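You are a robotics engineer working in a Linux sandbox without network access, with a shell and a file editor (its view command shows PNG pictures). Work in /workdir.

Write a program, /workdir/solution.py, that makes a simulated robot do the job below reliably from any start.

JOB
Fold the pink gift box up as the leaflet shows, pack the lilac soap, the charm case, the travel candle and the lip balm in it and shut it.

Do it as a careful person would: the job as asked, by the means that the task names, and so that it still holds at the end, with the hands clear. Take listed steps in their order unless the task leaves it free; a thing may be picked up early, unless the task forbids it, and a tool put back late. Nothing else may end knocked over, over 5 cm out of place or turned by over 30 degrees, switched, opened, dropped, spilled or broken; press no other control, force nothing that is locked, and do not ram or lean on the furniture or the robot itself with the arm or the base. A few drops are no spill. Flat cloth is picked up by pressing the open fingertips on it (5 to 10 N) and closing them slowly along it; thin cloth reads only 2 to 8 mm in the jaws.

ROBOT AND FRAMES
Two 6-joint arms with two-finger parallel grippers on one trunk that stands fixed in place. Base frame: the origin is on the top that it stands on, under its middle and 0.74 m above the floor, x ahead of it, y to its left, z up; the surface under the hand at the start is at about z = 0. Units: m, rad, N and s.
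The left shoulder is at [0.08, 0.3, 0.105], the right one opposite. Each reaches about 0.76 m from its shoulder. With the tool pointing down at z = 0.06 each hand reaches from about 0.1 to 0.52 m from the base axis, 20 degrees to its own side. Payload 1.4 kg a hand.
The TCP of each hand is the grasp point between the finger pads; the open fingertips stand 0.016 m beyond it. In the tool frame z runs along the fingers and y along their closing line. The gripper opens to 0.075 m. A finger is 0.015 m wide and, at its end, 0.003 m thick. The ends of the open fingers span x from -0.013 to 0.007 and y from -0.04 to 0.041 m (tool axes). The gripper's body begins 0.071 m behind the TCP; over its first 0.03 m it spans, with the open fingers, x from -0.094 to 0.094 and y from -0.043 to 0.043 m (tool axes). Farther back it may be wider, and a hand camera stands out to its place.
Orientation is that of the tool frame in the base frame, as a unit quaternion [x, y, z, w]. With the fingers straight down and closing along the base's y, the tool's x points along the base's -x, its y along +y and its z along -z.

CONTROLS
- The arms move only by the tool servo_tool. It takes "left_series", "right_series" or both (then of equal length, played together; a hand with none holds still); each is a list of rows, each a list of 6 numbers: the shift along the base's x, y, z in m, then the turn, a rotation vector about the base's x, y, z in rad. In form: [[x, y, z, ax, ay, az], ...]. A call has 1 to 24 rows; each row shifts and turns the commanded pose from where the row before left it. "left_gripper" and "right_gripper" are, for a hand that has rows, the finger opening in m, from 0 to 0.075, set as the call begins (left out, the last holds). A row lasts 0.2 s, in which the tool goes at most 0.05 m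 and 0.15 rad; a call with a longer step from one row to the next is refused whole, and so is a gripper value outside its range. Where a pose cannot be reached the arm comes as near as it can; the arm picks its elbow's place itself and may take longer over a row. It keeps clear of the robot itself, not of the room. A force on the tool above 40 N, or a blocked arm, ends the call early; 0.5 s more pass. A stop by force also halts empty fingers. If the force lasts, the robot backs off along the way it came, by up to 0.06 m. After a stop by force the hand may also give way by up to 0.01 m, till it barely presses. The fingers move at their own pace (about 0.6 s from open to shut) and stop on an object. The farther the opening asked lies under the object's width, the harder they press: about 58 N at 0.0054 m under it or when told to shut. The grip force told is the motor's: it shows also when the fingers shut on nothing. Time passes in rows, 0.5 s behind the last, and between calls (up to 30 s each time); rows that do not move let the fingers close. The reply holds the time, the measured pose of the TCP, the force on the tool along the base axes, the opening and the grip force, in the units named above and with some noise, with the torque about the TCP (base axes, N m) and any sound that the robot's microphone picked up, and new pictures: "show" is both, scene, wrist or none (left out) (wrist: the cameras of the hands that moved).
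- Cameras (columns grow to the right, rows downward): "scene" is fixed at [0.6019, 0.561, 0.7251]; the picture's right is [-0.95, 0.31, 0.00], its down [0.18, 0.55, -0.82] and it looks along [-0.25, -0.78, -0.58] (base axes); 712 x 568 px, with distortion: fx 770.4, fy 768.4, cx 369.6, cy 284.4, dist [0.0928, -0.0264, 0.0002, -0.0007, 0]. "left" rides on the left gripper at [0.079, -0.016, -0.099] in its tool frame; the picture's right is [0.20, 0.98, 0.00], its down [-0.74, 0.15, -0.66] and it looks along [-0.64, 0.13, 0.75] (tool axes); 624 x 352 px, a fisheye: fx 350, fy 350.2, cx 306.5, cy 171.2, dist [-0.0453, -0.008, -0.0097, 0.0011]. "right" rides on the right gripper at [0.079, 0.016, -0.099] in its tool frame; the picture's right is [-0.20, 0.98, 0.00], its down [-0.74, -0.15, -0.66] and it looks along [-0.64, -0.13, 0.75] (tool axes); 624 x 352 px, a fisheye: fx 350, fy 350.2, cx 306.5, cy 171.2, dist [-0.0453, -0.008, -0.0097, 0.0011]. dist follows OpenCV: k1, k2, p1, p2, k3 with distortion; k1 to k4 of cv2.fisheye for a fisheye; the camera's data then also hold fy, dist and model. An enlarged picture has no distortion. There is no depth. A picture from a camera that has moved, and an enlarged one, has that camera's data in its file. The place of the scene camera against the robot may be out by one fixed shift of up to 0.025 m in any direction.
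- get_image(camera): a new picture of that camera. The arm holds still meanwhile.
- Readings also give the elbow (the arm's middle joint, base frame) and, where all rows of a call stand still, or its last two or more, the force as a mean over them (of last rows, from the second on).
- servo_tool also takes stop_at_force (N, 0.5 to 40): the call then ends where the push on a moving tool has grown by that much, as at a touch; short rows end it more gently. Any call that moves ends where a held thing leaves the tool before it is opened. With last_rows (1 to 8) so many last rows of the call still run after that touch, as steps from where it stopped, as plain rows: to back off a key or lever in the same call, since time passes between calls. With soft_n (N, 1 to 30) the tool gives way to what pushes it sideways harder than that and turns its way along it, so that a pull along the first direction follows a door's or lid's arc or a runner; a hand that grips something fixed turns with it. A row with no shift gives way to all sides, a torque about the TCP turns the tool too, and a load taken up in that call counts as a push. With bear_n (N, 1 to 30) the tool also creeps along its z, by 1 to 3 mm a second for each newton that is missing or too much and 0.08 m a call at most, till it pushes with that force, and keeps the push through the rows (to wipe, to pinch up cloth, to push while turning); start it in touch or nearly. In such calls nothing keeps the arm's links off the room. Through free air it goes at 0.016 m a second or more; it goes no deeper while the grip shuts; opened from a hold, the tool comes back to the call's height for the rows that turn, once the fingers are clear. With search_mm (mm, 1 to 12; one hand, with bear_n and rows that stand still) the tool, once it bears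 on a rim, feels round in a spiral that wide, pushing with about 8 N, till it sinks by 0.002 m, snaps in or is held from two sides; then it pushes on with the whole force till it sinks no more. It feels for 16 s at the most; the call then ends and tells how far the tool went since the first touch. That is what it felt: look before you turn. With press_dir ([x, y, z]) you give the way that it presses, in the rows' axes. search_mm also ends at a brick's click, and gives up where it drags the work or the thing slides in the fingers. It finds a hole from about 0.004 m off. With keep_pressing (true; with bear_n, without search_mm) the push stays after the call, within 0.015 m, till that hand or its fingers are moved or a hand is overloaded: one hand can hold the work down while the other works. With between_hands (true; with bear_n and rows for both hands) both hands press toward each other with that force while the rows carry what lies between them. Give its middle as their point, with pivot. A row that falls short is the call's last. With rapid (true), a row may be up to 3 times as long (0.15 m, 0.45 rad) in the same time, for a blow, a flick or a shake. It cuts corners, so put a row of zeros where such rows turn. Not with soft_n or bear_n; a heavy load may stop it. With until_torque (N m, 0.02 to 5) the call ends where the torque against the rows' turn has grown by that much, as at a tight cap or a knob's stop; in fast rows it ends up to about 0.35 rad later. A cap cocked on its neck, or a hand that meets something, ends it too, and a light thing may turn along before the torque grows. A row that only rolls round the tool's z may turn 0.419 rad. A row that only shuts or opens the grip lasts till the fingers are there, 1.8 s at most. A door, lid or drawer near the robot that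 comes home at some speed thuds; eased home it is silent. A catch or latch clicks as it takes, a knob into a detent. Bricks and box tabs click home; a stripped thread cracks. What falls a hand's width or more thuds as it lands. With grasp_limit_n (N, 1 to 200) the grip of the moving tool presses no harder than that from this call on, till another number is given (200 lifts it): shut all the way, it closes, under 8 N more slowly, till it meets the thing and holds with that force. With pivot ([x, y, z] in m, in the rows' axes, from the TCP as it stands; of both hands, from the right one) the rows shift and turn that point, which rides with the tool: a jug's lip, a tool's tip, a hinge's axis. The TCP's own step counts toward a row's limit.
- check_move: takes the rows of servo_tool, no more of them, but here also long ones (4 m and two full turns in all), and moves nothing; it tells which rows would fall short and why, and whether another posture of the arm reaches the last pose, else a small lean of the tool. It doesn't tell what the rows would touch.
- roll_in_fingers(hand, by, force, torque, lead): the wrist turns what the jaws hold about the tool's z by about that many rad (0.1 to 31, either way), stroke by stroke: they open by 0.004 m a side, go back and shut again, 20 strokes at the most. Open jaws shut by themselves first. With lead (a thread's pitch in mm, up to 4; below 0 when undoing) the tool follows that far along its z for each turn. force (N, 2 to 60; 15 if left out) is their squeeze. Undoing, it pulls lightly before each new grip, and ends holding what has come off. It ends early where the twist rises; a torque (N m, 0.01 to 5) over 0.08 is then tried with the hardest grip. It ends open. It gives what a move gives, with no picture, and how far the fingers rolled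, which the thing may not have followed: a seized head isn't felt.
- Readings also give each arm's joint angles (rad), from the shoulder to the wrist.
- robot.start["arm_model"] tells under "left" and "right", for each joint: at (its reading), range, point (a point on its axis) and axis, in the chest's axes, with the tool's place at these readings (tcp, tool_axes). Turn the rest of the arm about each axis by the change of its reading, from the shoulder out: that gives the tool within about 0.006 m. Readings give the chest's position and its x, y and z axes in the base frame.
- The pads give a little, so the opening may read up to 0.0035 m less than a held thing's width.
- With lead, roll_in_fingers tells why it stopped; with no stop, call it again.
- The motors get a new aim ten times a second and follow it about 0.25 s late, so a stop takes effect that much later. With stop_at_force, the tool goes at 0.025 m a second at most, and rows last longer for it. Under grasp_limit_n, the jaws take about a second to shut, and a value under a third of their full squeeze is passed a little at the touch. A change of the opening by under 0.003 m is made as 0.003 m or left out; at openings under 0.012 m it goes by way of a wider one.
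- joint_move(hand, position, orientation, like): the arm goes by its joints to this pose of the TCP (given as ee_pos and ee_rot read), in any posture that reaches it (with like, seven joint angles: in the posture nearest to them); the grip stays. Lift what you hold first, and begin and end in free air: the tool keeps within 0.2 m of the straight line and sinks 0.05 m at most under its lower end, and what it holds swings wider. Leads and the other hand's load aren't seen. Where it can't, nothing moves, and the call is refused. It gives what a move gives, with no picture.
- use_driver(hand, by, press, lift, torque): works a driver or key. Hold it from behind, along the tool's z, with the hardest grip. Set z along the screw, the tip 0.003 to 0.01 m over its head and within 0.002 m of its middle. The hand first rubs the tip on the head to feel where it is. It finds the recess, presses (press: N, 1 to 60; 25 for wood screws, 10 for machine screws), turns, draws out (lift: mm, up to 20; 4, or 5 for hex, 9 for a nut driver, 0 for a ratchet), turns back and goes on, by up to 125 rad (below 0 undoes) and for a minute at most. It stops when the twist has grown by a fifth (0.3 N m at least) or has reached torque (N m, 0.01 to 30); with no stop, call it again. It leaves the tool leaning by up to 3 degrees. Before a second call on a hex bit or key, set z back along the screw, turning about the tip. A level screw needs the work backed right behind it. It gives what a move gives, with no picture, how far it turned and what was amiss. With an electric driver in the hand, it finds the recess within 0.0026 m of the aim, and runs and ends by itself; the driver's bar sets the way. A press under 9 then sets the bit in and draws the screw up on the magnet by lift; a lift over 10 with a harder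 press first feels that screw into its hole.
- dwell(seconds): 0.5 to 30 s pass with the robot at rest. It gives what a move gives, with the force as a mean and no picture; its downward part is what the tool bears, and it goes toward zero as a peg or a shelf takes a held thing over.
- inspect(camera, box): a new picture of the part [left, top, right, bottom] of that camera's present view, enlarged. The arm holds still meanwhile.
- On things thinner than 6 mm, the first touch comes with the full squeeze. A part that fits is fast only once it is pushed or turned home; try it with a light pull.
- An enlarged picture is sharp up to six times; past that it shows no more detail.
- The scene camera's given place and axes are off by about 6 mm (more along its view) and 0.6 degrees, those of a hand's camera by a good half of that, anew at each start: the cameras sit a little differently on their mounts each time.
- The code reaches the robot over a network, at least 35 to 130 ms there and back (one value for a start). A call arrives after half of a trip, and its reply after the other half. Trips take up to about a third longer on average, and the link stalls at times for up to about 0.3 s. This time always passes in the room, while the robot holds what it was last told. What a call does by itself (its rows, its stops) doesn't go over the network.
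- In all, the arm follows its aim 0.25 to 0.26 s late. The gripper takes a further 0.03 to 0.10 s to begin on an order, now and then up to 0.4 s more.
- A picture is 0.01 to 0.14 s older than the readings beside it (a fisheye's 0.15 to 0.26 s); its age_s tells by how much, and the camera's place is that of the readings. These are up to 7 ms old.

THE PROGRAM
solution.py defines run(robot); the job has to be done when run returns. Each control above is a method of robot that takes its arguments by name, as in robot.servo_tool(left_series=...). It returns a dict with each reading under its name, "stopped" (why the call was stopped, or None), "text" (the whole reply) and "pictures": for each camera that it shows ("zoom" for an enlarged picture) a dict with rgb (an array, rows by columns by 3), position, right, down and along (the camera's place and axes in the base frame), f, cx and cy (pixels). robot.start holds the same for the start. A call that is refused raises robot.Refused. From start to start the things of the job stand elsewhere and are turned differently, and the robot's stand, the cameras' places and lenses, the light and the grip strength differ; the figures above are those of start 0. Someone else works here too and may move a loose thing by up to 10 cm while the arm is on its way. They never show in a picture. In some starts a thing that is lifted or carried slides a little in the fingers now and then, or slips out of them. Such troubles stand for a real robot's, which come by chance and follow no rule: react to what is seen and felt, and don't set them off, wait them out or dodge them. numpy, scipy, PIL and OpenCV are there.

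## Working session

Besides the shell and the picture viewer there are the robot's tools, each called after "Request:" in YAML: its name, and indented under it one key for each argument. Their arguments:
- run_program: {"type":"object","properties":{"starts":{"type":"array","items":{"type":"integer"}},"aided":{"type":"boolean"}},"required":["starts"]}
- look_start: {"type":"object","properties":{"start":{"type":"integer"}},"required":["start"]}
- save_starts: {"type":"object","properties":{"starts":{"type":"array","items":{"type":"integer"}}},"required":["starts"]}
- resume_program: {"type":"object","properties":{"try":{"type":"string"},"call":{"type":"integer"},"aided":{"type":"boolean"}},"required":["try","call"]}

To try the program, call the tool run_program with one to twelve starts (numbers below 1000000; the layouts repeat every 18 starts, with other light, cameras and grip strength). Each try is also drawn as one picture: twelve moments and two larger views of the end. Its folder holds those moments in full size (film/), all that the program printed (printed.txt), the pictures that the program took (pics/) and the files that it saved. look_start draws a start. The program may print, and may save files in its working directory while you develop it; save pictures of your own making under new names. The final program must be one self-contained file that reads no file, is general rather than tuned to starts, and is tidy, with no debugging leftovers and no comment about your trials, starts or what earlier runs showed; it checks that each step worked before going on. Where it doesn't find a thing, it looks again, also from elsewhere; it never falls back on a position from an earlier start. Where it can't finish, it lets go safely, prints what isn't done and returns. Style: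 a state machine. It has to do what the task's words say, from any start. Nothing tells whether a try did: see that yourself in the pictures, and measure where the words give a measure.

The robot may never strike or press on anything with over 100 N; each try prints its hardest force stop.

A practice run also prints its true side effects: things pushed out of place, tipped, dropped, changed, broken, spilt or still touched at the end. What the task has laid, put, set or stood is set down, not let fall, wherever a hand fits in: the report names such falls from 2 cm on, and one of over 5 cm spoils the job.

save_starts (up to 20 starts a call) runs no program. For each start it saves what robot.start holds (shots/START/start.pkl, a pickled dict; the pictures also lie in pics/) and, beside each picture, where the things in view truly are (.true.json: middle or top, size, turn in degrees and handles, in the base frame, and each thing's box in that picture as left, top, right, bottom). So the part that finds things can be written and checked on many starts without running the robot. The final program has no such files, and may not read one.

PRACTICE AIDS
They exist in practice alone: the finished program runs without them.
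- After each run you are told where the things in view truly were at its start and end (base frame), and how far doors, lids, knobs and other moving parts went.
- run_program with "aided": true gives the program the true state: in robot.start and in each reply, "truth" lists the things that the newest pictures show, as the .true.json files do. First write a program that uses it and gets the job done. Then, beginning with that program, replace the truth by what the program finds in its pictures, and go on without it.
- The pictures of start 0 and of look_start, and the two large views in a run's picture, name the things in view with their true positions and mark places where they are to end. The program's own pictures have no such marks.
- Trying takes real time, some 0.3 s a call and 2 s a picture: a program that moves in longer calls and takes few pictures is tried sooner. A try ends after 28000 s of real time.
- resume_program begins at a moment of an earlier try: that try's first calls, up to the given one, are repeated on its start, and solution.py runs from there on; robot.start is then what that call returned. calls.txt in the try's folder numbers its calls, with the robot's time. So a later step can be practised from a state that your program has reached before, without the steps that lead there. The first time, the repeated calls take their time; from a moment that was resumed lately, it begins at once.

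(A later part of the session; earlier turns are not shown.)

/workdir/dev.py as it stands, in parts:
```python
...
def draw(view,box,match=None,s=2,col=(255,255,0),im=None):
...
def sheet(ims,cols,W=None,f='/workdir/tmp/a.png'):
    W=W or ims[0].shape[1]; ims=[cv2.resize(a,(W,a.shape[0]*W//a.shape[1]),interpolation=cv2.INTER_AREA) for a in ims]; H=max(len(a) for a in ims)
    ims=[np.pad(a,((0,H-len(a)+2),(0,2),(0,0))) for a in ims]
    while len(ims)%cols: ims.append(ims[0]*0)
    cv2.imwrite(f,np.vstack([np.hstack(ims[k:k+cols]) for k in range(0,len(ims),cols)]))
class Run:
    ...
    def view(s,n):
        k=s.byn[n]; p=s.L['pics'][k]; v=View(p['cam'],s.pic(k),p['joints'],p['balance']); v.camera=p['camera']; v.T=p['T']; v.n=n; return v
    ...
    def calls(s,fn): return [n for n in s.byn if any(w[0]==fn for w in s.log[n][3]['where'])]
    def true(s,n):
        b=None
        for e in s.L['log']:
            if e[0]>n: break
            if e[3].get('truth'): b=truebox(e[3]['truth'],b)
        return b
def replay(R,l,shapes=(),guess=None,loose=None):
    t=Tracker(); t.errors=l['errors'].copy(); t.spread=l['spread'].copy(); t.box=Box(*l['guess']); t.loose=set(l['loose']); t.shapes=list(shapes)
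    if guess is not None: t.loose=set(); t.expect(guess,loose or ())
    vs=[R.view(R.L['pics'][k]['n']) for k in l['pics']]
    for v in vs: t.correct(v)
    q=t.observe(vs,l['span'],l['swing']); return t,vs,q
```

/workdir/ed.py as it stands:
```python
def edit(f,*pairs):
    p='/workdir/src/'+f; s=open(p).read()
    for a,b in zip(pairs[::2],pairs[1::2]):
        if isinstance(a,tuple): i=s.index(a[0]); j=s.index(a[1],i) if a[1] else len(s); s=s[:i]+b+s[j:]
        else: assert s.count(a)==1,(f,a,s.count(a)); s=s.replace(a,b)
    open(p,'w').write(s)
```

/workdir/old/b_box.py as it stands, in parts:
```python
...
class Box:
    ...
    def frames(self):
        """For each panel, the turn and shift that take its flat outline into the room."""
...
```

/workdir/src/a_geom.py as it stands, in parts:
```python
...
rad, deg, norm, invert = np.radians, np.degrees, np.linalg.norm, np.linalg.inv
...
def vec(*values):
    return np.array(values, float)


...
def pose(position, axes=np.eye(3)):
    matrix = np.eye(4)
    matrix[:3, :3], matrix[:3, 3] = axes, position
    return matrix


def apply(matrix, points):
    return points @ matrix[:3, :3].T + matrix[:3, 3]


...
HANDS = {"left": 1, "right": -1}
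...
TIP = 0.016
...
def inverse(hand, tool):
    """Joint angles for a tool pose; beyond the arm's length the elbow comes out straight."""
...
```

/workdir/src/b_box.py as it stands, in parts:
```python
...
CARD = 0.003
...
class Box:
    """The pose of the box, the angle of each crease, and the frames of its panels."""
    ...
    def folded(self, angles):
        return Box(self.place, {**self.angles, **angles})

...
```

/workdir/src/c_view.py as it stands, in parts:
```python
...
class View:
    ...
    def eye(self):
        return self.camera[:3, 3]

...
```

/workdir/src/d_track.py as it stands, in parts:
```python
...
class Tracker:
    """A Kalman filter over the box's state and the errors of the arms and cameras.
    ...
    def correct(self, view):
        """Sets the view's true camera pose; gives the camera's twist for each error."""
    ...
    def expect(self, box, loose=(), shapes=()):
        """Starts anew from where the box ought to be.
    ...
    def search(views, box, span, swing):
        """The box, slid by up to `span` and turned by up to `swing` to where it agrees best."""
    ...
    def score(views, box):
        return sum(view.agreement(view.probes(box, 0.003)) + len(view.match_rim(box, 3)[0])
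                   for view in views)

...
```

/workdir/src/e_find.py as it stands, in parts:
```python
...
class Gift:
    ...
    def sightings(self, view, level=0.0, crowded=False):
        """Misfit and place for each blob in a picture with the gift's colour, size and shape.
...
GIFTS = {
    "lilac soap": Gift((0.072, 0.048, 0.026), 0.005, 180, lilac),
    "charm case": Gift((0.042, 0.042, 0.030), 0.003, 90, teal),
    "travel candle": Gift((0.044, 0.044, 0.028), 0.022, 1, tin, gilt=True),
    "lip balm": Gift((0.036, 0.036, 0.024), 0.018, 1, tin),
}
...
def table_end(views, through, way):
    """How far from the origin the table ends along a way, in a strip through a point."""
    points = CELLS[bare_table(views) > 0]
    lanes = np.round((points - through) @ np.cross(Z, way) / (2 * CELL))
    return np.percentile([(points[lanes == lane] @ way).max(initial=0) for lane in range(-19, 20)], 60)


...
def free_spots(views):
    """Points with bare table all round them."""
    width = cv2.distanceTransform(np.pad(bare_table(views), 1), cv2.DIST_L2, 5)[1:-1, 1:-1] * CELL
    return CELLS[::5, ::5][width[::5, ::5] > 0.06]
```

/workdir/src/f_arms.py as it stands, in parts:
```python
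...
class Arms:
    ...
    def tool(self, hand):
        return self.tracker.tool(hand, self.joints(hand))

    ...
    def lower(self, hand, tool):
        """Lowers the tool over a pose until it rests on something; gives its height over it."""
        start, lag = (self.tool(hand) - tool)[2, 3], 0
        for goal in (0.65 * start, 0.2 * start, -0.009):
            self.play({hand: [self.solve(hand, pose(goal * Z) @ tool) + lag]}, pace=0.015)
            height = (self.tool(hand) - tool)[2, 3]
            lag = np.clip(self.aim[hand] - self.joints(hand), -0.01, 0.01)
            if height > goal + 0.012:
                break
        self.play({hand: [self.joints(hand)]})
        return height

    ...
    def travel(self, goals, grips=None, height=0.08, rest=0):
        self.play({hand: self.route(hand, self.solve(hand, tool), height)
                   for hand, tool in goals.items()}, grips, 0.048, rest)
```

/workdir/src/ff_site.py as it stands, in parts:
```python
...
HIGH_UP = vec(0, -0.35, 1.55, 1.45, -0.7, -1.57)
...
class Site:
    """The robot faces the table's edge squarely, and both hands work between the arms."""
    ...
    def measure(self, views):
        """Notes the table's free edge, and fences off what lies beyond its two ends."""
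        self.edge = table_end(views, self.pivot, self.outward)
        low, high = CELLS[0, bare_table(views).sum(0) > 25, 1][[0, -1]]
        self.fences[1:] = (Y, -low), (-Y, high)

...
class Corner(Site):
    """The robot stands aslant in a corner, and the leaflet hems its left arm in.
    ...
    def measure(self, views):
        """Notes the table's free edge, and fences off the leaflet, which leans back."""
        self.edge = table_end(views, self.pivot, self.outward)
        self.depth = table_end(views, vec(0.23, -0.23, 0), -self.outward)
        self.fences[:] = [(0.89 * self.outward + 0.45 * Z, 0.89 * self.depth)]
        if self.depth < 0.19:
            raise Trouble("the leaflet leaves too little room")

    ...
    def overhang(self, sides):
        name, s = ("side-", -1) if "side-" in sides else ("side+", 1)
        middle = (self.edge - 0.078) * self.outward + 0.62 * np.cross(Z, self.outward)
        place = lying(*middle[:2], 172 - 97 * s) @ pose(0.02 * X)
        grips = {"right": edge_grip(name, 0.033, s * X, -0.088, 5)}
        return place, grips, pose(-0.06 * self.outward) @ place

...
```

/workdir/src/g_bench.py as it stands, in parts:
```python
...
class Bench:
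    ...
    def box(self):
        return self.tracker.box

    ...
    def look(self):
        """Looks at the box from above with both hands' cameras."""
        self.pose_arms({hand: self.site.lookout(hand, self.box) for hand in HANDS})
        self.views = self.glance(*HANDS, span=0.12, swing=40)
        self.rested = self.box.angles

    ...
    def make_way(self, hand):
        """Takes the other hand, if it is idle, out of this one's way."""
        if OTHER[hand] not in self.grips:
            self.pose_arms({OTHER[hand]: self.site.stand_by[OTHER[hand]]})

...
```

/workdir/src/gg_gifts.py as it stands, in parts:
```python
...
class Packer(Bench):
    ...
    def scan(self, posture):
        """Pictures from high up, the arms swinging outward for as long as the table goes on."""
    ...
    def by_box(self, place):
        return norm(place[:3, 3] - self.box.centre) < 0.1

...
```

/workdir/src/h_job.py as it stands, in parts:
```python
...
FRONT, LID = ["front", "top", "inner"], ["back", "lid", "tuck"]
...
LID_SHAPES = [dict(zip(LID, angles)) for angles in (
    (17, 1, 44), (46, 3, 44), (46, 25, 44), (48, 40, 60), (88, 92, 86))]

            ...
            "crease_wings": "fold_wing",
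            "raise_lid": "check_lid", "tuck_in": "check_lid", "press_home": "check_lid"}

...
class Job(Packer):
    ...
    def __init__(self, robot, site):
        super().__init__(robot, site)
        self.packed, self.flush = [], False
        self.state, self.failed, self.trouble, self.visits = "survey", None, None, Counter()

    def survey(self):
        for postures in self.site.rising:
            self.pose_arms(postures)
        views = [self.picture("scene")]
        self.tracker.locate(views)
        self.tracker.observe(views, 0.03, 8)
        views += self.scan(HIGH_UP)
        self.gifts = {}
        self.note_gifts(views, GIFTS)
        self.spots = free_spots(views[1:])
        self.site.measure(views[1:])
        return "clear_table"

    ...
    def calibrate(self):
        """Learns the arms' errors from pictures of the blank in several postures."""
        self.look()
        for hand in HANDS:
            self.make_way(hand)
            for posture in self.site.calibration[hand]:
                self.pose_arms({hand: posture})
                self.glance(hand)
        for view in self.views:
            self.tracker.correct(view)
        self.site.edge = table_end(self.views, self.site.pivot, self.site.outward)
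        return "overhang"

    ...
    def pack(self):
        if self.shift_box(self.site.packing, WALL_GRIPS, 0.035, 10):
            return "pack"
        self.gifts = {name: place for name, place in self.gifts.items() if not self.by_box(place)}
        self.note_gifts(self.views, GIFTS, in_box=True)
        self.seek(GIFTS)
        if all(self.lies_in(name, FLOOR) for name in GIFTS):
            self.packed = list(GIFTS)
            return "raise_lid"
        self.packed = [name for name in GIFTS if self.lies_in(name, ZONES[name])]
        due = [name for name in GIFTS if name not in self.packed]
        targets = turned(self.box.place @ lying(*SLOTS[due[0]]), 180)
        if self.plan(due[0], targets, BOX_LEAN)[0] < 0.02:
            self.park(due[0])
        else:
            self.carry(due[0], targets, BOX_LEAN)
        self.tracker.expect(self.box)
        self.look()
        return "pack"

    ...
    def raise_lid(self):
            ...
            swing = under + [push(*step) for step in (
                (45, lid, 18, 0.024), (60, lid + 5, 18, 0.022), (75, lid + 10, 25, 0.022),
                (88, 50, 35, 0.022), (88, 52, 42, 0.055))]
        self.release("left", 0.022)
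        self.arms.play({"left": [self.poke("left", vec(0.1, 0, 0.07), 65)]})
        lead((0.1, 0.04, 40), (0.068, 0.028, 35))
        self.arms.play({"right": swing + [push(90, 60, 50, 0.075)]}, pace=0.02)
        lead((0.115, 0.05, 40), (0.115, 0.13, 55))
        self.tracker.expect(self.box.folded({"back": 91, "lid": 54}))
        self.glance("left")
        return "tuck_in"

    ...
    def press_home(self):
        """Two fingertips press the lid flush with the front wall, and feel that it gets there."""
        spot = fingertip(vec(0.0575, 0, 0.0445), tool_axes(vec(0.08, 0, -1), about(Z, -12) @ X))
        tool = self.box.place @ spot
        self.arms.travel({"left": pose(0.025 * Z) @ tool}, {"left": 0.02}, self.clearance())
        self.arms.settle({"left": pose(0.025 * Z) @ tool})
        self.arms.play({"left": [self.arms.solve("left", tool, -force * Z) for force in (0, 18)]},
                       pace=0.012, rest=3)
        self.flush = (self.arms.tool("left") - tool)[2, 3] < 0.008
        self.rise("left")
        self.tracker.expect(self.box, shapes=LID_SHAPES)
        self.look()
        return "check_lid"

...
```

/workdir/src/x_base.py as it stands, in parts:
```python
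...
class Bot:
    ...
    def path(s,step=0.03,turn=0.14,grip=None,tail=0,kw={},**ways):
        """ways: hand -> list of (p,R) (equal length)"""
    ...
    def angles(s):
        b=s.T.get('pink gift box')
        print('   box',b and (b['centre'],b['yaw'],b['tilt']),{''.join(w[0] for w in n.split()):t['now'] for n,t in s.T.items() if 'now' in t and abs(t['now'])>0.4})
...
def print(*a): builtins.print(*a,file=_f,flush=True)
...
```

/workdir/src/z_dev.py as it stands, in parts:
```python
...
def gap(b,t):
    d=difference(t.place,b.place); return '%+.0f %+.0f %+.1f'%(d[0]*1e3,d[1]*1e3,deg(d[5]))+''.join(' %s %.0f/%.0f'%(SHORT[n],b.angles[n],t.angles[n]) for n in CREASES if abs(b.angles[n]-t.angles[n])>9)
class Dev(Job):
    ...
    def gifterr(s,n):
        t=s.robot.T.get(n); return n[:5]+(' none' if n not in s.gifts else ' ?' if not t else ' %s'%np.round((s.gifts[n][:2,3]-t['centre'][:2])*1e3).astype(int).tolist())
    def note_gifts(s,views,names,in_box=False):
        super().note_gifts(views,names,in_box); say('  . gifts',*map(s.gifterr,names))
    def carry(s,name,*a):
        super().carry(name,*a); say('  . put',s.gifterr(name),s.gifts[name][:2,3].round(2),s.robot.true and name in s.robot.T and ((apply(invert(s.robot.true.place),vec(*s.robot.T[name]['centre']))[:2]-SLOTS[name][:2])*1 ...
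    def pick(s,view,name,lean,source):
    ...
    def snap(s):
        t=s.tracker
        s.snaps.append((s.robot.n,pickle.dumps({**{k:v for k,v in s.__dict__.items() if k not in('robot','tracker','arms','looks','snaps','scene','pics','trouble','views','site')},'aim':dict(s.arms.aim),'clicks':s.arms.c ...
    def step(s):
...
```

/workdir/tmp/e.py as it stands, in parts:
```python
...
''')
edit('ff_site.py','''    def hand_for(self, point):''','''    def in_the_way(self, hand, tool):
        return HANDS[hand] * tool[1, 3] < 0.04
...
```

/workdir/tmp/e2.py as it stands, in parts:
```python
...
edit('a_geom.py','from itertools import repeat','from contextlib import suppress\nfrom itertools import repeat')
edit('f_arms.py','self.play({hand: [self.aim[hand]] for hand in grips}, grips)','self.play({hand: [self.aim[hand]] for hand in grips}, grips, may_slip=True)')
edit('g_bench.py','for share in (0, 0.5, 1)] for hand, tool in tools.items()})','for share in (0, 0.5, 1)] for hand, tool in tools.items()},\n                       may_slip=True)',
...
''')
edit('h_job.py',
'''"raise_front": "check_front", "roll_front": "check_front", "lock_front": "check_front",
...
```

View /workdir/tmp/a.png

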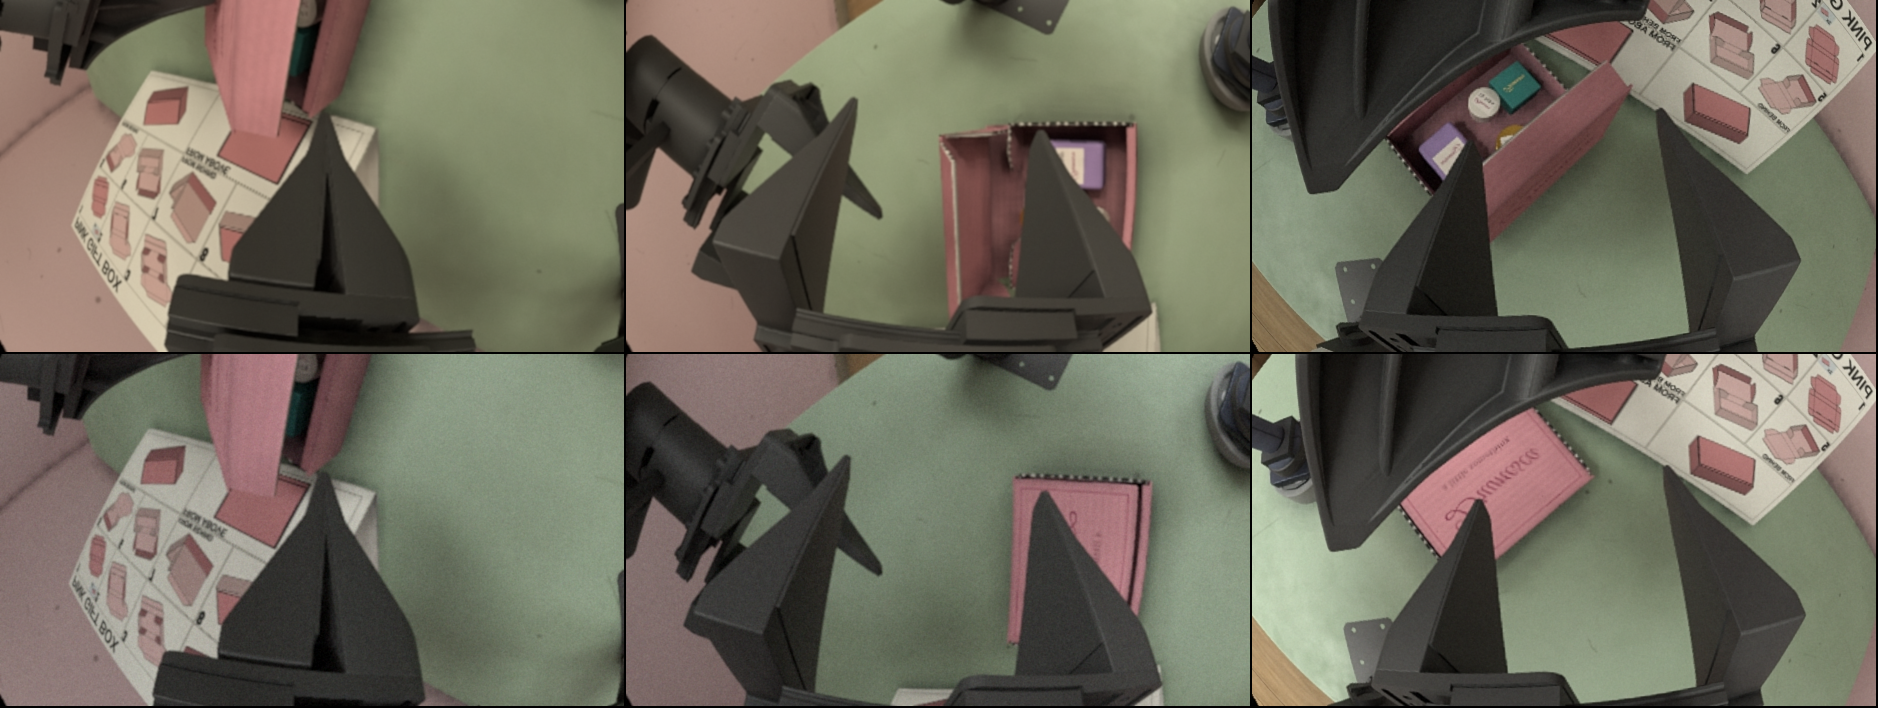

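```bash
cd /workdir && cat > tmp/ti.py <<'EOF'
import sys; sys.path.insert(0,'/workdir')
from dev import *
for r in sys.argv[1:]:
    R=Run(r)
    for n0,b in R.L['snaps']:
        d=pickle.loads(b)
        if d['state']!='tuck_in': continue
        t=Tracker(); t.errors=d['errors']; B=Box(*d['box']); T=Box(*d['true'])
        print(r,n0,'est-true in box frame',((invert(T.place)@B.place)[:3,3]*1e3).round(),{k:(round(B.angles[k]),round(T.angles[k])) for k in LID})
        for n,name,k,x in R.L['log']:
            if n0<n<n0+14 and name=='servo_tool':
                o=[]
                for h in HANDS:
                    q=inverse(h,pose(x[h+'_ee_pos'],Rotation.from_quat(x[h+'_ee_rot']).as_matrix())); tool=invert(B.place)@t.tool(h,q); w=x[h+'_grip_width']
                    tips=[apply(tool,vec(0,s*w/2,TIP)) for s in (1,-1)]
                    tip=max(tips,key=lambda p:p[0]) if h=='left' else tips[0]
                    o+=[h[0],(tip*1e3).round().astype(int).tolist(),'F',(B.place[:3,:3].T@x[h+'_wrist_force']).round().astype(int).tolist()]
                print(n,*o)
EOF
python3 tmp/ti.py 076_start38 076_start92; python3 - <<'EOF'
from dev import *
R=Run('076_start38')
l=[l for l in R.L['looks'] if l['n']==842][0]
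t=Tracker(); t.errors=l['errors'].copy(); vs=[R.view(n) for n in (841,842)]
for v in vs: t.correct(v)
for a in ((17, 1, 44), (46, 3, 44), (46, 25, 44), (48, 40, 60),(50,49,40),(50,49,60), (88, 92, 86)):
    b=t.search(vs,Box(*l['guess']).folded(dict(zip(LID,a))),.12,40); print(a,[round(t.score([v],b)) for v in vs])
R=Run('076_start38'); ims=[]
for r,n in (('076_start38',823),('076_start92',800)):
    R=Run(r); l=[l for l in R.L['looks'] if l['n']==n][0]; v=R.view(n); ims.append(draw(v,Box(*l['found']),s=2)[:400,250:900])
sheet(ims,2)
EOF
```

```text
076_start38 823 est-true in box frame [-5. -5. -0.] {'back': (91, 91), 'lid': (52, 60), 'tuck': (39, 43)}
824 l [60, 0, 100] F [1, 0, 3] r [4, 5, 83] F [0, 1, 1]
825 l [60, 0, 100] F [0, -1, 2] r [-71, -2, 31] F [0, 0, -1]
826 l [64, 2, 71] F [0, 1, 3] r [-70, -2, 32] F [-2, 0, -1]
827 l [61, 2, 63] F [7, 0, 5] r [-70, -3, 32] F [-7, -1, -1]
828 l [56, 3, 63] F [10, 0, 8] r [-74, -5, 29] F [-9, -1, -1]
829 l [50, 4, 62] F [13, 1, 8] r [-79, -9, 28] F [-10, -2, -2]
830 l [49, 5, 61] F [9, 0, 6] r [-81, -10, 28] F [-7, -2, -1]
831 l [50, 4, 62] F [5, 0, 5] r [-81, -10, 27] F [-6, -2, 0]
832 l [65, 3, 53] F [2, 1, 0] r [-74, -4, 30] F [-2, -1, 0]
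833 l [68, 2, 52] F [-1, 0, 1] r [-74, -4, 30] F [-1, 0, 0]
834 l [68, 3, 49] F [-3, 0, 6] r [-74, -4, 30] F [-2, 0, 1]
835 l [69, 4, 91] F [0, 0, -1] r [-74, -4, 30] F [-2, 0, 0]
836 l [69, 4, 91] F [-1, 0, -1] r [-75, -5, 29] F [0, 1, 0]
076_start92 800 est-true in box frame [-4. -4. -0.] {'back': (91, 91), 'lid': (53, 60), 'tuck': (38, 42)}
801 l [60, 1, 95] F [-1, 1, 2] r [0, 7, 81] F [0, 1, 0]
802 l [60, 1, 95] F [-1, 0, 2] r [-71, 3, 30] F [-3, -1, -1]
803 l [64, 1, 68] F [1, 1, 3] r [-69, 5, 30] F [-2, -1, -1]
804 l [56, 1, 62] F [4, 1, 2] r [-69, 4, 30] F [-8, 1, 0]
805 l [54, 1, 58] F [5, 0, 4] r [-69, 4, 30] F [-7, 0, 0]
806 l [54, 1, 45] F [7, 0, 0] r [-70, 3, 30] F [-5, -2, -1]
807 l [54, 1, 44] F [6, 0, 1] r [-70, 3, 30] F [-3, 0, -1]
808 l [55, 1, 49] F [6, -1, 0] r [-70, 3, 30] F [-2, 0, -1]
809 l [58, 0, 52] F [1, -1, 2] r [-70, 3, 29] F [0, 0, 0]
810 l [60, 2, 52] F [0, 0, 3] r [-70, 3, 29] F [0, 0, 0]
811 l [64, 0, 45] F [-3, 0, 5] r [-70, 3, 29] F [-1, 0, -1]
812 l [68, 0, 86] F [0, 0, -1] r [-70, 3, 29] F [-1, -1, 0]
813 l [68, 1, 86] F [0, 0, -1] r [-70, 6, 26] F [2, 0, 1]
(17, 1, 44) [68, -78]
(46, 3, 44) [71, -68]
(46, 25, 44) [-94, 86]
(48, 40, 60) [-58, 64]
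(50, 49, 40) [111, 110]
(50, 49, 60) [130, 125]
(88, 92, 86) [104, -33]
```

View /workdir/tmp/a.png

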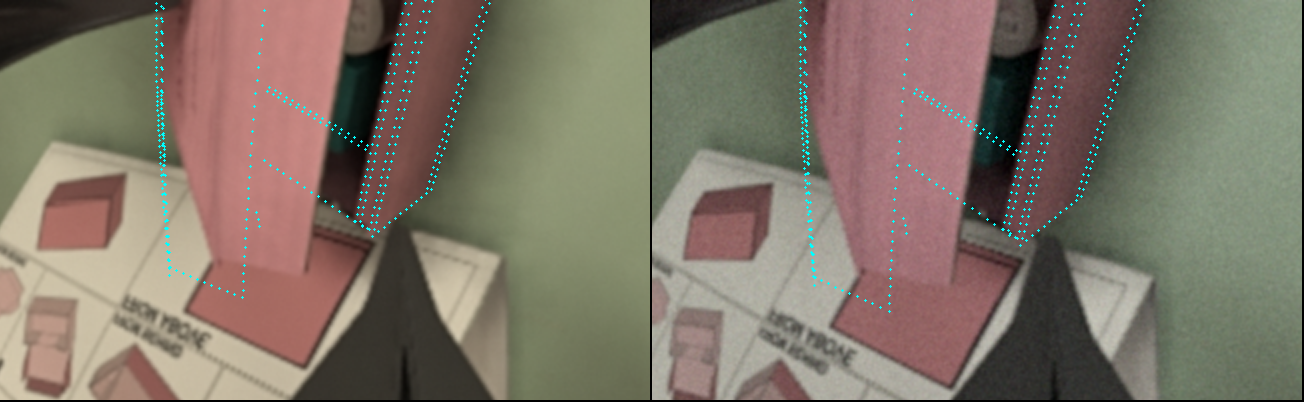

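```bash
cd /workdir && cat > tmp/ld.py <<'EOF'
import sys; sys.path.insert(0,'/workdir')
from dev import *
for d in sorted(glob.glob('runs/06[5-9]_*')+glob.glob('runs/07*')):
    try: R=Run(d[5:]+'/')
    except Exception: continue
    if R.d.split('/')[-1]!=d[5:]: continue
    for l in R.L['looks']:
        if l['state']=='raise_lid' and len(l['pics'])==1 and l['guess'][1]['back']>80 and l['true']:
            try: t,vs,q=replay(R,l,shapes=[{'lid':a} for a in (45,48,51,57,60,63,66)])
            except Exception as e: print(d,e); continue
            T=Box(*l['true']); F=Box(*l['found']); f=lambda b:'%.0f/%.0f'%(b.angles['back']+b.angles['lid']-88,b.angles['tuck'])
            P=lambda b:(apply(invert(T.place)@b.frames['tuck'],vec(-0.2533,0,0))*1e3)[[0,2]]
            print(d[5:],'true',f(T),'old',f(F),(P(F)-P(T)).round(),'q%.2f'%l['q'],'new',f(t.box),(P(t.box)-P(T)).round(),'q%.2f'%q)
EOF
python3 tmp/ld.py
```

```text
065_start12 true 57/43 old 58/43 [-6. -1.] q0.51 new 58/42 [-5. -1.] q0.53
068_start1 true 58/43 old 58/44 [ 5. -0.] q0.83 new 58/44 [ 5. -0.] q0.83
068_start11 true 55/43 old 56/41 [-2. -3.] q0.58 new 55/41 [1. 0.] q0.60
068_start13 true 56/43 old 56/45 [-3. -1.] q0.86 new 56/45 [-3. -1.] q0.86
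068_start3 true 57/42 old 57/41 [1. 0.] q0.52 new 57/42 [1. 0.] q0.52
068_start5 true 60/43 old 60/39 [-4. -0.] q0.65 new 60/39 [-4. -0.] q0.65
069_start0 true 57/43 old 57/44 [-2. -0.] q0.84 new 57/44 [-2. -0.] q0.84
069_start0 true 69/60 old 69/87 [-6. -5.] q0.84 new 69/87 [-6. -5.] q0.84
069_start0 true 60/64 old 60/65 [-2. -0.] q0.91 new 60/65 [-2. -0.] q0.91
069_start0 true 59/68 old 59/69 [-2. -0.] q0.90 new 59/69 [-2. -0.] q0.91
069_start0 true 62/70 old 63/69 [-3. -0.] q0.91 new 63/69 [-3. -0.] q0.91
069_start10 true 57/43 old 57/44 [0. 0.] q0.83 new 57/44 [-0.  0.] q0.83
069_start12 true 58/43 old 59/43 [-6. -1.] q0.59 new 59/43 [-6. -1.] q0.58
069_start14 true 59/43 old 59/44 [ 5. -0.] q0.86 new 59/44 [ 5. -0.] q0.84
069_start14 true 60/59 old 60/81 [ 1. -6.] q0.88 new 60/81 [ 1. -6.] q0.88
069_start14 true 64/65 old 64/66 [ 5. -0.] q0.91 new 64/66 [ 5. -0.] q0.91
069_start14 true 71/65 old 71/82 [ 4. -3.] q0.87 new 71/82 [ 4. -3.] q0.87
069_start14 true 64/68 old 64/68 [ 4. -0.] q0.93 new 64/68 [ 4. -0.] q0.93
069_start14 true 64/68 old 64/69 [ 4. -1.] q0.92 new 64/69 [ 4. -1.] q0.92
069_start14 true 63/67 old 64/67 [ 3. -1.] q0.93 new 64/67 [ 3. -1.] q0.93
069_start14 true 2/69 old -3/90 [5. 4.] q0.47 new -3/90 [5. 4.] q0.47
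069_start14 true 63/68 old 63/85 [ 3. -4.] q0.89 new 63/85 [ 3. -4.] q0.89
069_start14 true 64/68 old 64/70 [ 3. -1.] q0.92 new 64/70 [ 3. -1.] q0.92
069_start14 true 66/68 old 67/70 [ 4. -1.] q0.93 new 67/70 [ 4. -1.] q0.93
069_start14 true 65/68 old 65/69 [ 4. -1.] q0.89 new 65/69 [ 4. -1.] q0.89
069_start14 true 67/68 old 67/70 [ 4. -1.] q0.90 new 67/70 [ 4. -1.] q0.90
069_start15 true 58/43 old 58/41 [0. 0.] q0.59 new 58/41 [0. 0.] q0.59
069_start16 true 55/43 old 63/42 [  5. -17.] q0.46 new 63/42 [  5. -17.] q0.46
069_start16 true 60/59 old 54/84 [-9.  5.] q0.65 new 59/84 [-5. -5.] q0.60
069_start16 true 60/62 old 97/66 [  7. -83.] q0.63 new 92/61 [ 14. -71.] q0.42
069_start16 true 61/62 old 92/61 [ 12. -71.] q0.48 new 61/63 [-3. -0.] q0.67
069_start17 true 58/43 old 58/44 [-7.  0.] q0.82 new 58/44 [-7.  0.] q0.82
069_start17 true 63/60 old 63/63 [-7. -1.] q0.92 new 63/63 [-7. -1.] q0.92
069_start17 true 61/65 old 61/65 [-6.  0.] q0.91 new 61/65 [-6.  0.] q0.90
069_start17 true 60/67 old 60/67 [-7. -0.] q0.89 new 60/67 [-7. -0.] q0.89
069_start17 true 62/68 old 63/66 [-7. -0.] q0.91 new 63/66 [-7. -0.] q0.91
069_start6 true 57/42 old 56/43 [-2.  0.] q0.75 new 56/43 [-2.  0.] q0.75
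069_start6 true 67/60 old 66/90 [-8. -5.] q0.78 new 66/90 [-8. -5.] q0.77
069_start6 true 60/64 old 59/66 [-4.  0.] q0.89 new 59/66 [-4.  0.] q0.89
069_start6 true 59/66 old 59/69 [-4. -0.] q0.89 new 59/69 [-4. -0.] q0.89
069_start6 true 60/67 old 59/69 [-4.  0.] q0.88 new 59/69 [-4.  0.] q0.88
069_start6 true 59/68 old 59/69 [-4. -0.] q0.85 new 59/69 [-4. -0.] q0.85
069_start6 true 59/68 old 59/71 [-3. -0.] q0.88 new 59/71 [-3. -0.] q0.88
069_start6 true 60/69 old 60/70 [-3. -0.] q0.90 new 60/70 [-3. -0.] q0.91
069_start6 true 62/69 old 62/70 [-3. -0.] q0.92 new 62/70 [-3. -0.] q0.92
069_start6 true 62/69 old 63/69 [-4.  0.] q0.90 new 63/69 [-4.  0.] q0.90
069_start7 true 54/43 old 56/40 [-7. -4.] q0.69 new 54/40 [-3. -0.] q0.76
069_start7 true 59/55 old 59/57 [-5. -0.] q0.80 new 59/57 [-5. -0.] q0.77
069_start7 true 58/64 old 58/65 [-5. -0.] q0.83 new 58/65 [-5. -0.] q0.83
069_start7 true 58/67 old 58/69 [-5. -0.] q0.86 new 58/69 [-5. -0.] q0.87
069_start7 true 57/67 old 57/71 [-6. -0.] q0.92 new 95/65 [ 12. -83.] q0.48
069_start7 true 58/68 old 58/70 [-5. -0.] q0.84 new 58/70 [-5. -0.] q0.85
070_start6 true 57/42 old 57/43 [-3. -0.] q0.79 new 57/43 [-3. -0.] q0.79
071_start39 true 57/43 old 57/42 [-3.  0.] q0.49 new 57/42 [-3.  0.] q0.49
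071_start41 true 58/43 old 58/40 [-3. -0.] q0.67 new 58/40 [-3. -0.] q0.67
071_start43 true 57/43 old 56/45 [-7. -0.] q0.78 new 56/45 [-7. -0.] q0.78
071_start45 true 55/43 old 56/41 [ 5. -0.] q0.91 new 56/41 [ 5. -0.] q0.91
071_start47 true 54/43 old 90/86 [  3. -92.] q0.60 new 54/40 [1. 1.] q0.62
071_start47 true 58/42 old 56/52 [0. 0.] q0.60 new 56/52 [0. 0.] q0.60
071_start47 true 42/37 old 89/86 [  39. -111.] q0.60 new 52/38 [ 33. -17.] q0.41
071_start47 true 42/38 old -70/44 [-252.  -69.] q0.51 new 46/46 [22. -6.] q0.48
071_start47 true 42/40 old 90/86 [  40. -112.] q0.62 new 46/43 [23. -5.] q0.48
071_start49 true 55/43 old 55/42 [-0. -0.] q0.86 new 55/42 [-0. -0.] q0.86
071_start5 true 60/43 old 60/42 [-3. -0.] q0.68 new 60/41 [-3. -0.] q0.68
072_start33 true 58/43 old 58/41 [2. 0.] q0.61 new 58/41 [2. 0.] q0.61
072_start37 true 58/43 old 58/45 [6. 0.] q0.82 new 58/45 [6. 0.] q0.82
072_start44 true 55/42 old 55/44 [-1. -0.] q0.87 new 55/44 [-1. -0.] q0.87
072_start44 true 60/59 old 60/59 [-0. -0.] q0.94 new 60/59 [-0. -0.] q0.93
072_start47 true 54/42 old 55/40 [-1. -2.] q0.61 new 55/40 [-1. -1.] q0.60
072_start52 true 56/43 old 55/46 [-2.  0.] q0.58 new 55/46 [-2.  0.] q0.58
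072_start57 true 58/43 old 58/43 [0. 1.] q0.54 new 58/42 [0. 1.] q0.54
072_start60 true 57/43 old 56/46 [-4. -0.] q0.86 new 56/46 [-4. -0.] q0.86
072_start66 true 59/44 old 59/42 [-4.  0.] q0.58 new 59/41 [-5.  0.] q0.59
072_start66 true 14/48 old 57/44 [ 35. -60.] q0.00 new 69/44 [ 50. -87.] q0.00
072_start66 true 49/40 old 57/35 [ 26. -14.] q0.32 new 44/45 [7. 7.] q0.49
072_start68 true 56/43 old 55/43 [3. 0.] q0.81 new 55/43 [3. 0.] q0.81
073_start72 true 58/43 old 58/45 [-3. -0.] q0.81 new 58/45 [-3. -0.] q0.81
073_start72 true 60/43 old 61/43 [-2. -0.] q0.85 new 61/43 [-2. -0.] q0.85
073_start73 true 57/43 old 57/45 [ 7. -0.] q0.79 new 57/45 [ 7. -0.] q0.79
073_start75 true 58/43 old 58/42 [-1.  1.] q0.54 new 58/42 [-1.  1.] q0.54
073_start77 true 57/43 old 56/46 [-5.  0.] q0.62 new 56/46 [-5.  0.] q0.62
073_start79 true 56/43 old 56/44 [-5. -0.] q0.87 new 56/44 [-5. -0.] q0.87
073_start81 true 54/43 old 55/41 [ 5. -1.] q0.90 new 55/41 [ 5. -1.] q0.90
073_start84 true 59/43 old 60/43 [-5. -0.] q0.64 new 60/43 [-5. -0.] q0.64
073_start84 true 66/47 old 66/46 [-5. -0.] q0.57 new 66/46 [-6. -0.] q0.57
074_start28 true 55/42 old 55/42 [ 0. -1.] q0.91 new 55/42 [ 0. -1.] q0.91
076_start38 true 63/43 old 55/39 [-13.  17.] q0.43 new 63/41 [-5.  0.] q0.59
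076_start92 true 63/42 old 56/38 [-11.  17.] q0.45 new 63/38 [-4.  1.] q0.60
```

```bash
cd /workdir && python3 - <<'EOF'
from ed import edit
edit('z_dev.py',"s.gifterr(name),s.gifts[name][:2,3].round(2),","s.gifterr(name),s.gifts.get(name,np.eye(4))[:2,3].round(2),")
edit('h_job.py',
"    (17, 1, 44), (46, 3, 44), (46, 25, 44), (48, 40, 60), (88, 92, 86))]",
"    (17, 1, 44), (46, 3, 44), (46, 25, 44), (48, 38, 40), (48, 40, 60), (50, 49, 40), (50, 49, 60),\n    (88, 92, 86))]",
"""        self.tracker.expect(self.box.folded({"back": 91, "lid": 54}))
""","""        self.tracker.expect(self.box.folded({"back": 91, "lid": 55}),
                            shapes=[{"lid": angle} for angle in range(46, 68, 3)])
""",
"""        tool = self.box.place @ spot
        self.arms.travel({"left": pose(0.025 * Z) @ tool}""","""        tool = self.box.place @ spot
        self.make_way("left")
        self.arms.travel({"left": pose(0.025 * Z) @ tool}""",
"""            return "raise_lid"
        return "done" if self.flush else "press_home"
""","""            return "raise_lid"
        if any(self.by_box(place) for view in self.views for gift in GIFTS.values()
               for _, place in gift.sightings(view, CARD, crowded=True)):
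            self.tracker.expect(self.box.folded(LID_SHAPES[0]), shapes=LID_SHAPES[:-1])
            self.look()
            return "check_lid"
        return "done" if self.flush else "press_home"
""")
edit('f_arms.py',
"""        for goal in (0.65 * start, 0.2 * start, -0.009):""","""        for goal, trail in ((0.65 * start, 0.02), (0.2 * start, 0.012), (-0.009, 0.012)):""",
"if height > goal + 0.012:","if height > goal + trail:")
EOF
cat > tmp/eg.py <<'EOF'
import sys; sys.path.insert(0,'/workdir')
from dev import *
for d in sorted(glob.glob('runs/07[236]_*')):
    R=Run(d[5:]+'/')
    S=[(n,pickle.loads(b)) for n,b in R.L['snaps']]; c=[(n,s) for n,s in S if s['state']=='overhang']
    if not c: continue
    n,s=c[0]; t=Tracker(); t.errors=s['errors']; site=Corner() if R.L.get('side') else Site()
    n1=[n for n,s in S if s['state']=='clear_table'][0]
    vs=[R.view(n) for n in R.calls('scan') if n<=n1]
    for v in vs: t.correct(v)
    site.measure(vs)
    ns=R.calls('check_lid')+R.calls('press_home')[-2:]+R.calls('tuck_in')[-2:]; sg=[]
    for n in ns:
        v=R.view(n); T=R.true(n); sg.append((round(T.angles['lid']),sum(norm(p[:3,3]-T.centre)<.1 for g in GIFTS.values() for _,p in g.sightings(v,CARD,True))))
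    print(d[5:],int(d.split('start')[1])%18,'survey %.3f lookout %.3f recorrected %.3f'%([s for n,s in S if s['state']=='clear_table'][0]['edge'],s['edge'],site.edge),getattr(site,'depth','') and '%.3f %.3f'%(s['depth'],site.depth),sg)
EOF
python3 tmp/eg.py; cat tmp/st.py | head -40; cat dc
```

```text
072_start33 15 survey 0.415 lookout 0.415 recorrected 0.420  [(93, 0), (93, 0), (92, 0), (92, 0)]
072_start37 1 survey 0.445 lookout 0.435 recorrected 0.435  [(93, 0), (93, 0)]
072_start44 8 survey 0.475 lookout 0.475 recorrected 0.475  [(92, 0), (92, 0), (92, 0), (92, 0)]
072_start47 11 survey 0.460 lookout 0.470 recorrected 0.470  [(93, 0), (93, 0), (91, 0), (91, 0)]
072_start52 16 survey 0.425 lookout 0.425 recorrected 0.430  [(93, 0), (93, 0), (92, 0), (92, 0)]
072_start54 0 survey 0.480 lookout 0.485 recorrected 0.485  []
072_start57 3 survey 0.370 lookout 0.370 recorrected 0.370  [(93, 0), (93, 0), (91, 0), (91, 0)]
072_start60 6 survey 0.430 lookout 0.430 recorrected 0.430  [(93, 0), (93, 0), (93, 0), (93, 0)]
072_start64 10 survey 0.380 lookout 0.380 recorrected 0.380  []
072_start66 12 survey 0.420 lookout 0.415 recorrected 0.420  [(32, np.int64(2)), (32, 0)]
072_start68 14 survey 0.440 lookout 0.430 recorrected 0.435  [(93, 0), (93, 0), (83, 0), (83, 0)]
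072_start71 17 survey 0.430 lookout 0.425 recorrected 0.425  []
073_start72 0 survey 0.485 lookout 0.485 recorrected 0.485  [(93, 0), (93, 0), (92, 0), (92, 0)]
073_start73 1 survey 0.440 lookout 0.430 recorrected 0.435  [(93, 0), (93, 0), (93, 0), (93, 0)]
073_start75 3 survey 0.370 lookout 0.370 recorrected 0.370  [(93, 0), (93, 0), (91, 0), (91, 0)]
073_start77 5 survey 0.460 lookout 0.460 recorrected 0.460  [(93, 0), (93, 0), (91, 0), (91, 0)]
073_start78 6 survey 0.430 lookout 0.430 recorrected 0.435  []
073_start79 7 survey 0.430 lookout 0.427 recorrected 0.435  [(93, 0), (93, 0), (93, 0), (93, 0)]
073_start81 9 survey 0.430 lookout 0.425 recorrected 0.425  [(93, 0), (93, 0), (92, 0), (92, 0)]
073_start82 10 survey 0.380 lookout 0.380 recorrected 0.380  []
073_start84 12 survey 0.420 lookout 0.420 recorrected 0.420  [(93, 0), (93, 0), (91, 0), (91, 0)]
073_start89 17 survey 0.420 lookout 0.420 recorrected 0.425  []
076_start38 2 survey 0.226 lookout 0.208 recorrected 0.230 0.272 0.272 [(49, 0), (49, np.int64(2))]
076_start56 2 survey 0.230 lookout 0.202 recorrected 0.230 0.272 0.275 []
076_start58 4 survey 0.272 lookout 0.265 recorrected 0.269 0.237 0.237 []
076_start74 2 survey 0.230 lookout 0.200 recorrected 0.233 0.276 0.275 []
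076_start92 2 survey 0.230 lookout 0.211 recorrected 0.230 0.272 0.275 [(91, 0), (91, 0)]
076_start94 4 survey 0.279 lookout 0.267 recorrected 0.276 0.236 0.230 []
# station search: python3 tmp/st.py LAYOUT what
import os; os.environ['LIB']='1'; exec(open('/workdir/dry.py').read())
import time; G['say']=lambda *a:None
SL=[]; _s=Arms.solve
def solve(s,h,tool,*a):
    q=s.tracker.joints(h,tool); SL.append((slack(q),h[0]+str(int(np.argmin(np.minimum(q-JOINT_LOW,JOINT_HIGH-q)))+1 if slack(q)<q[2]-.5 else 0),sys._getframe(1).f_code.co_name)); return _s(s,h,tool,*a)
Arms.solve=solve
F=Fake(); _b=Bench.look
def trial(states,place,shape,every=2,skip=('box foot','box mast'),look=False,**attrs):
    site=Corner() if CORNER else Site(); site.measure([]) if not hasattr(trial,'m') else None
    trial.m=getattr(trial,'m',(site.edge,site.fences)); site.edge,site.fences=trial.m; site.__dict__.update(attrs); box=Box(place,shape)
    F.T={h:forward(h,site.lookout(h,box))[0] for h in HANDS}; j=G['JOB']=Job(F,site); j.tracker.box=box; ROWS.clear(); SL.clear()
    if not look: j.look=lambda:None
    try:
        for s in states: getattr(j,s)() if isinstance(s,str) else s(j)
    except Trouble as e: return -0.3+len(SL)*.002+0.05*max(-1,SL[-1][0] if SL else -1),(str(e),SL[-1:],len(SL))
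    W=judge(ROWS,every); m={}
    for where,w in W.items():
        for k,d in w.items():
            if k.endswith('slack'): continue
            if k in skip: d=0.03+d/4
            if 'travel' in where or 'pose_arms' in where: d+=float(os.environ.get('TB',0.015))
            if d<m.get(k,(9,))[0]: m[k]=(d,where[where[0]=='opt'][:6]+'/'+where[-1])
    s=min(SL,default=(1,"","")); m['slack '+s[1]]=(s[0]/5+0.005,s[2]); o=sorted((d,k,w) for k,(d,w) in m.items())
    return -0.008*np.log(sum(np.exp(-d/0.008) for d,_,_ in o)),' | '.join('%s %s %.0f'%(k,w,d*1e3) for d,k,w in o[:5])
def keys(*L):
    m={}
    for i,(box,T,*sl) in enumerate(L):
        for k,d in margins({h:inverse(h,t) for h,t in T.items()},box,CORNER,list(T),bool(sl)).items():
            d=0.03+d/4 if k in('box foot','box mast') else d+.005*k.endswith('slack')
            if d<m.get(k,(9,))[0]: m[k]=(d,i)
        for h,t in T.items():
            e=norm(forward(h,inverse(h,t))[0][:3,3]-t[:3,3])
            if e>1e-4: m['far%d'%i]=(-.05-e,i)
    o=sorted((d,k,w) for k,(d,w) in m.items())
    return -0.008*np.log(sum(np.exp(-d/0.008) for d,_,_ in o)),' | '.join('%s %s %.0f'%(k,w,d*1e3) for d,k,w in o[:6])
def opt(f,x0,sd,secs=60,tag=''):
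    x=np.array(x0,float); sd=np.array(sd,float); best=f(*x); t=time.time(); g=np.random.default_rng(0); n=0
    while time.time()-t<secs:
        y=x+sd*g.normal(size=len(x))*g.choice([1,.5,.2]); r=f(*y); n+=1
#!/usr/bin/env bash
cd /workdir; ./mkdev; export OMP_NUM_THREADS=1
for k in 4 2; do (TH=${TH:-0.018} python3 dry.py $k 0 v > tmp/o$k.txt 2>&1; python3 tmp/st.py $k < tmp/sw.txt) ; done
cat tmp/o4.txt; echo; grep -vxFf tmp/o4.txt tmp/o2.txt
python3 -c "
import cv2,numpy as np
cv2.imwrite('tmp/a.png',np.hstack([cv2.imread('tmp/m%d.png'%k)[:,150:] for k in (4,2)]))"
```

```bash
cd /workdir && python3 - <<'EOF'
from ed import edit
edit('h_job.py',
"""        views += self.scan(HIGH_UP)
        self.gifts = {}
        self.note_gifts(views, GIFTS)
        self.spots = free_spots(views[1:])
        self.site.measure(views[1:])
""","""        self.overview, self.gifts = self.scan(HIGH_UP), {}
        self.note_gifts(views + self.overview, GIFTS)
        self.spots = free_spots(self.overview)
        self.site.measure(self.overview)
""",
"""        for view in self.views:
            self.tracker.correct(view)
        self.site.edge = table_end(self.views, self.site.pivot, self.site.outward)
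""","""        for view in self.overview:
            self.tracker.correct(view)
        self.site.measure(self.overview)
""",
"self.packed, self.flush = [], False","self.overview, self.packed, self.flush = [], [], False")
edit('ff_site.py',"self.edge - 0.078","self.edge - 0.072")
edit('z_dev.py',"'views','site')}","'views','site','overview')}")
EOF
./out 076 58 | grep -v look | tail -22 | cut -c1-150; tail -n +41 tmp/st.py; cat tmp/sw.txt
```

```text
   400  (317,-346,2) h52 s+69 fe+68 be+86 s-69 fe-78 be-85 | w 75.0 75.0 F [2, -2, 1] [0, -1, 0]
== check_front 406 t598 (317,-346,2) h52 s+69 fe+68 be+86 s-69 fe-78 be-85
== raise_front 406 t598 (317,-346,2) h52 s+69 fe+68 be+86 s-69 fe-78 be-85
== recover 406 t598 (317,-346,2) h52 s+69 fe+68 be+86 s-69 fe-78 be-85
!! TROUBLE no hand can move the box ['raise_front', 'shift_box']
   406  (317,-346,2) h52 s+69 fe+68 be+86 s-69 fe-78 be-85 | w 75.0 75.0 F [2, -2, 2] [0, 0, 1]
== check_front 412 t603 (317,-346,2) h52 s+69 fe+68 be+86 s-69 fe-78 be-85
== raise_front 412 t603 (317,-346,2) h52 s+69 fe+68 be+86 s-69 fe-78 be-85
== recover 412 t603 (317,-346,2) h52 s+69 fe+68 be+86 s-69 fe-78 be-85
!! TROUBLE no hand can move the box ['raise_front', 'shift_box']
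   412  (317,-346,2) h52 s+69 fe+68 be+86 s-69 fe-78 be-85 | w 75.0 75.0 F [0, 0, 0] [1, -1, 2]
== check_front 418 t608 (317,-346,2) h52 s+69 fe+68 be+86 s-69 fe-78 be-85
== raise_front 418 t608 (317,-346,2) h52 s+69 fe+68 be+86 s-69 fe-78 be-85
== recover 418 t608 (317,-346,2) h52 s+69 fe+68 be+86 s-69 fe-78 be-85
!! TROUBLE no hand can move the box ['raise_front', 'shift_box']
   418  (317,-346,2) h52 s+69 fe+68 be+86 s-69 fe-78 be-85 | w 75.0 75.0 F [1, -1, 0] [0, 0, 1]
== check_front 424 t613 (317,-346,2) h52 s+69 fe+68 be+86 s-69 fe-78 be-85
== raise_front 424 t613 (317,-346,2) h52 s+69 fe+68 be+86 s-69 fe-78 be-85
== recover 424 t613 (317,-346,2) h52 s+69 fe+68 be+86 s-69 fe-78 be-85
!! TROUBLE no hand can move the box ['raise_front', 'shift_box']
   424  (317,-346,2) h52 s+69 fe+68 be+86 s-69 fe-78 be-85 | w 75.0 75.0 F [1, -1, 2] [0, -1, 1]
== END recover 425 t613 (317,-346,2) h52 s+69 fe+68 be+86 s-69 fe-78 be-85
        if r[0]>best[0]: x,best=y,r
    print(tag,n,x.round(3).tolist(),'%.0f'%(best[0]*1e3),best[1],flush=True); return x
S1={'side+':68,'side-':68}; S2={**S1,**{n:80 for n in EARS}}; S3={**S2,**LOCKED,'front':89.3}; S4={**S3,'back':17,'lid':1,'tuck':44}; S5={**S4,'wing+':67,'wing-':67}; S6={**S4,'wing+':89,'wing-':89}
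exec(sys.stdin.read())
R=pickle.load(open('rows%d.pkl'%st,'rb')); S=600; px=lambda p:(int((0.5-p[1])*S),int((0.8-p[0])*S))
im=topview([],st,S); 
for w,b in pickle.load(open('boxes%d.pkl'%st,'rb')):
    if w=='gift': cv2.circle(im,px(b),int(.03*S),(0,0,255),2); continue
    b=Box(*b); col=tuple(int(x) for x in np.random.default_rng(sum(map(ord,w))).integers(0,230,3))
    cv2.polylines(im,[cv2.convexHull(np.array([px(x) for x in b.corners()]))],True,col,1)
for w,T,b,mv in R:
    if w[0] in('pack','clear_table'): continue
    for h in mv:
        for p in apply(T[h],HULL):
            if p[2]<.045: cv2.circle(im,px(p),1,(255,0,0) if h=='left' else (0,0,0),-1)
cv2.imwrite('m%d.png'%st,im)
```

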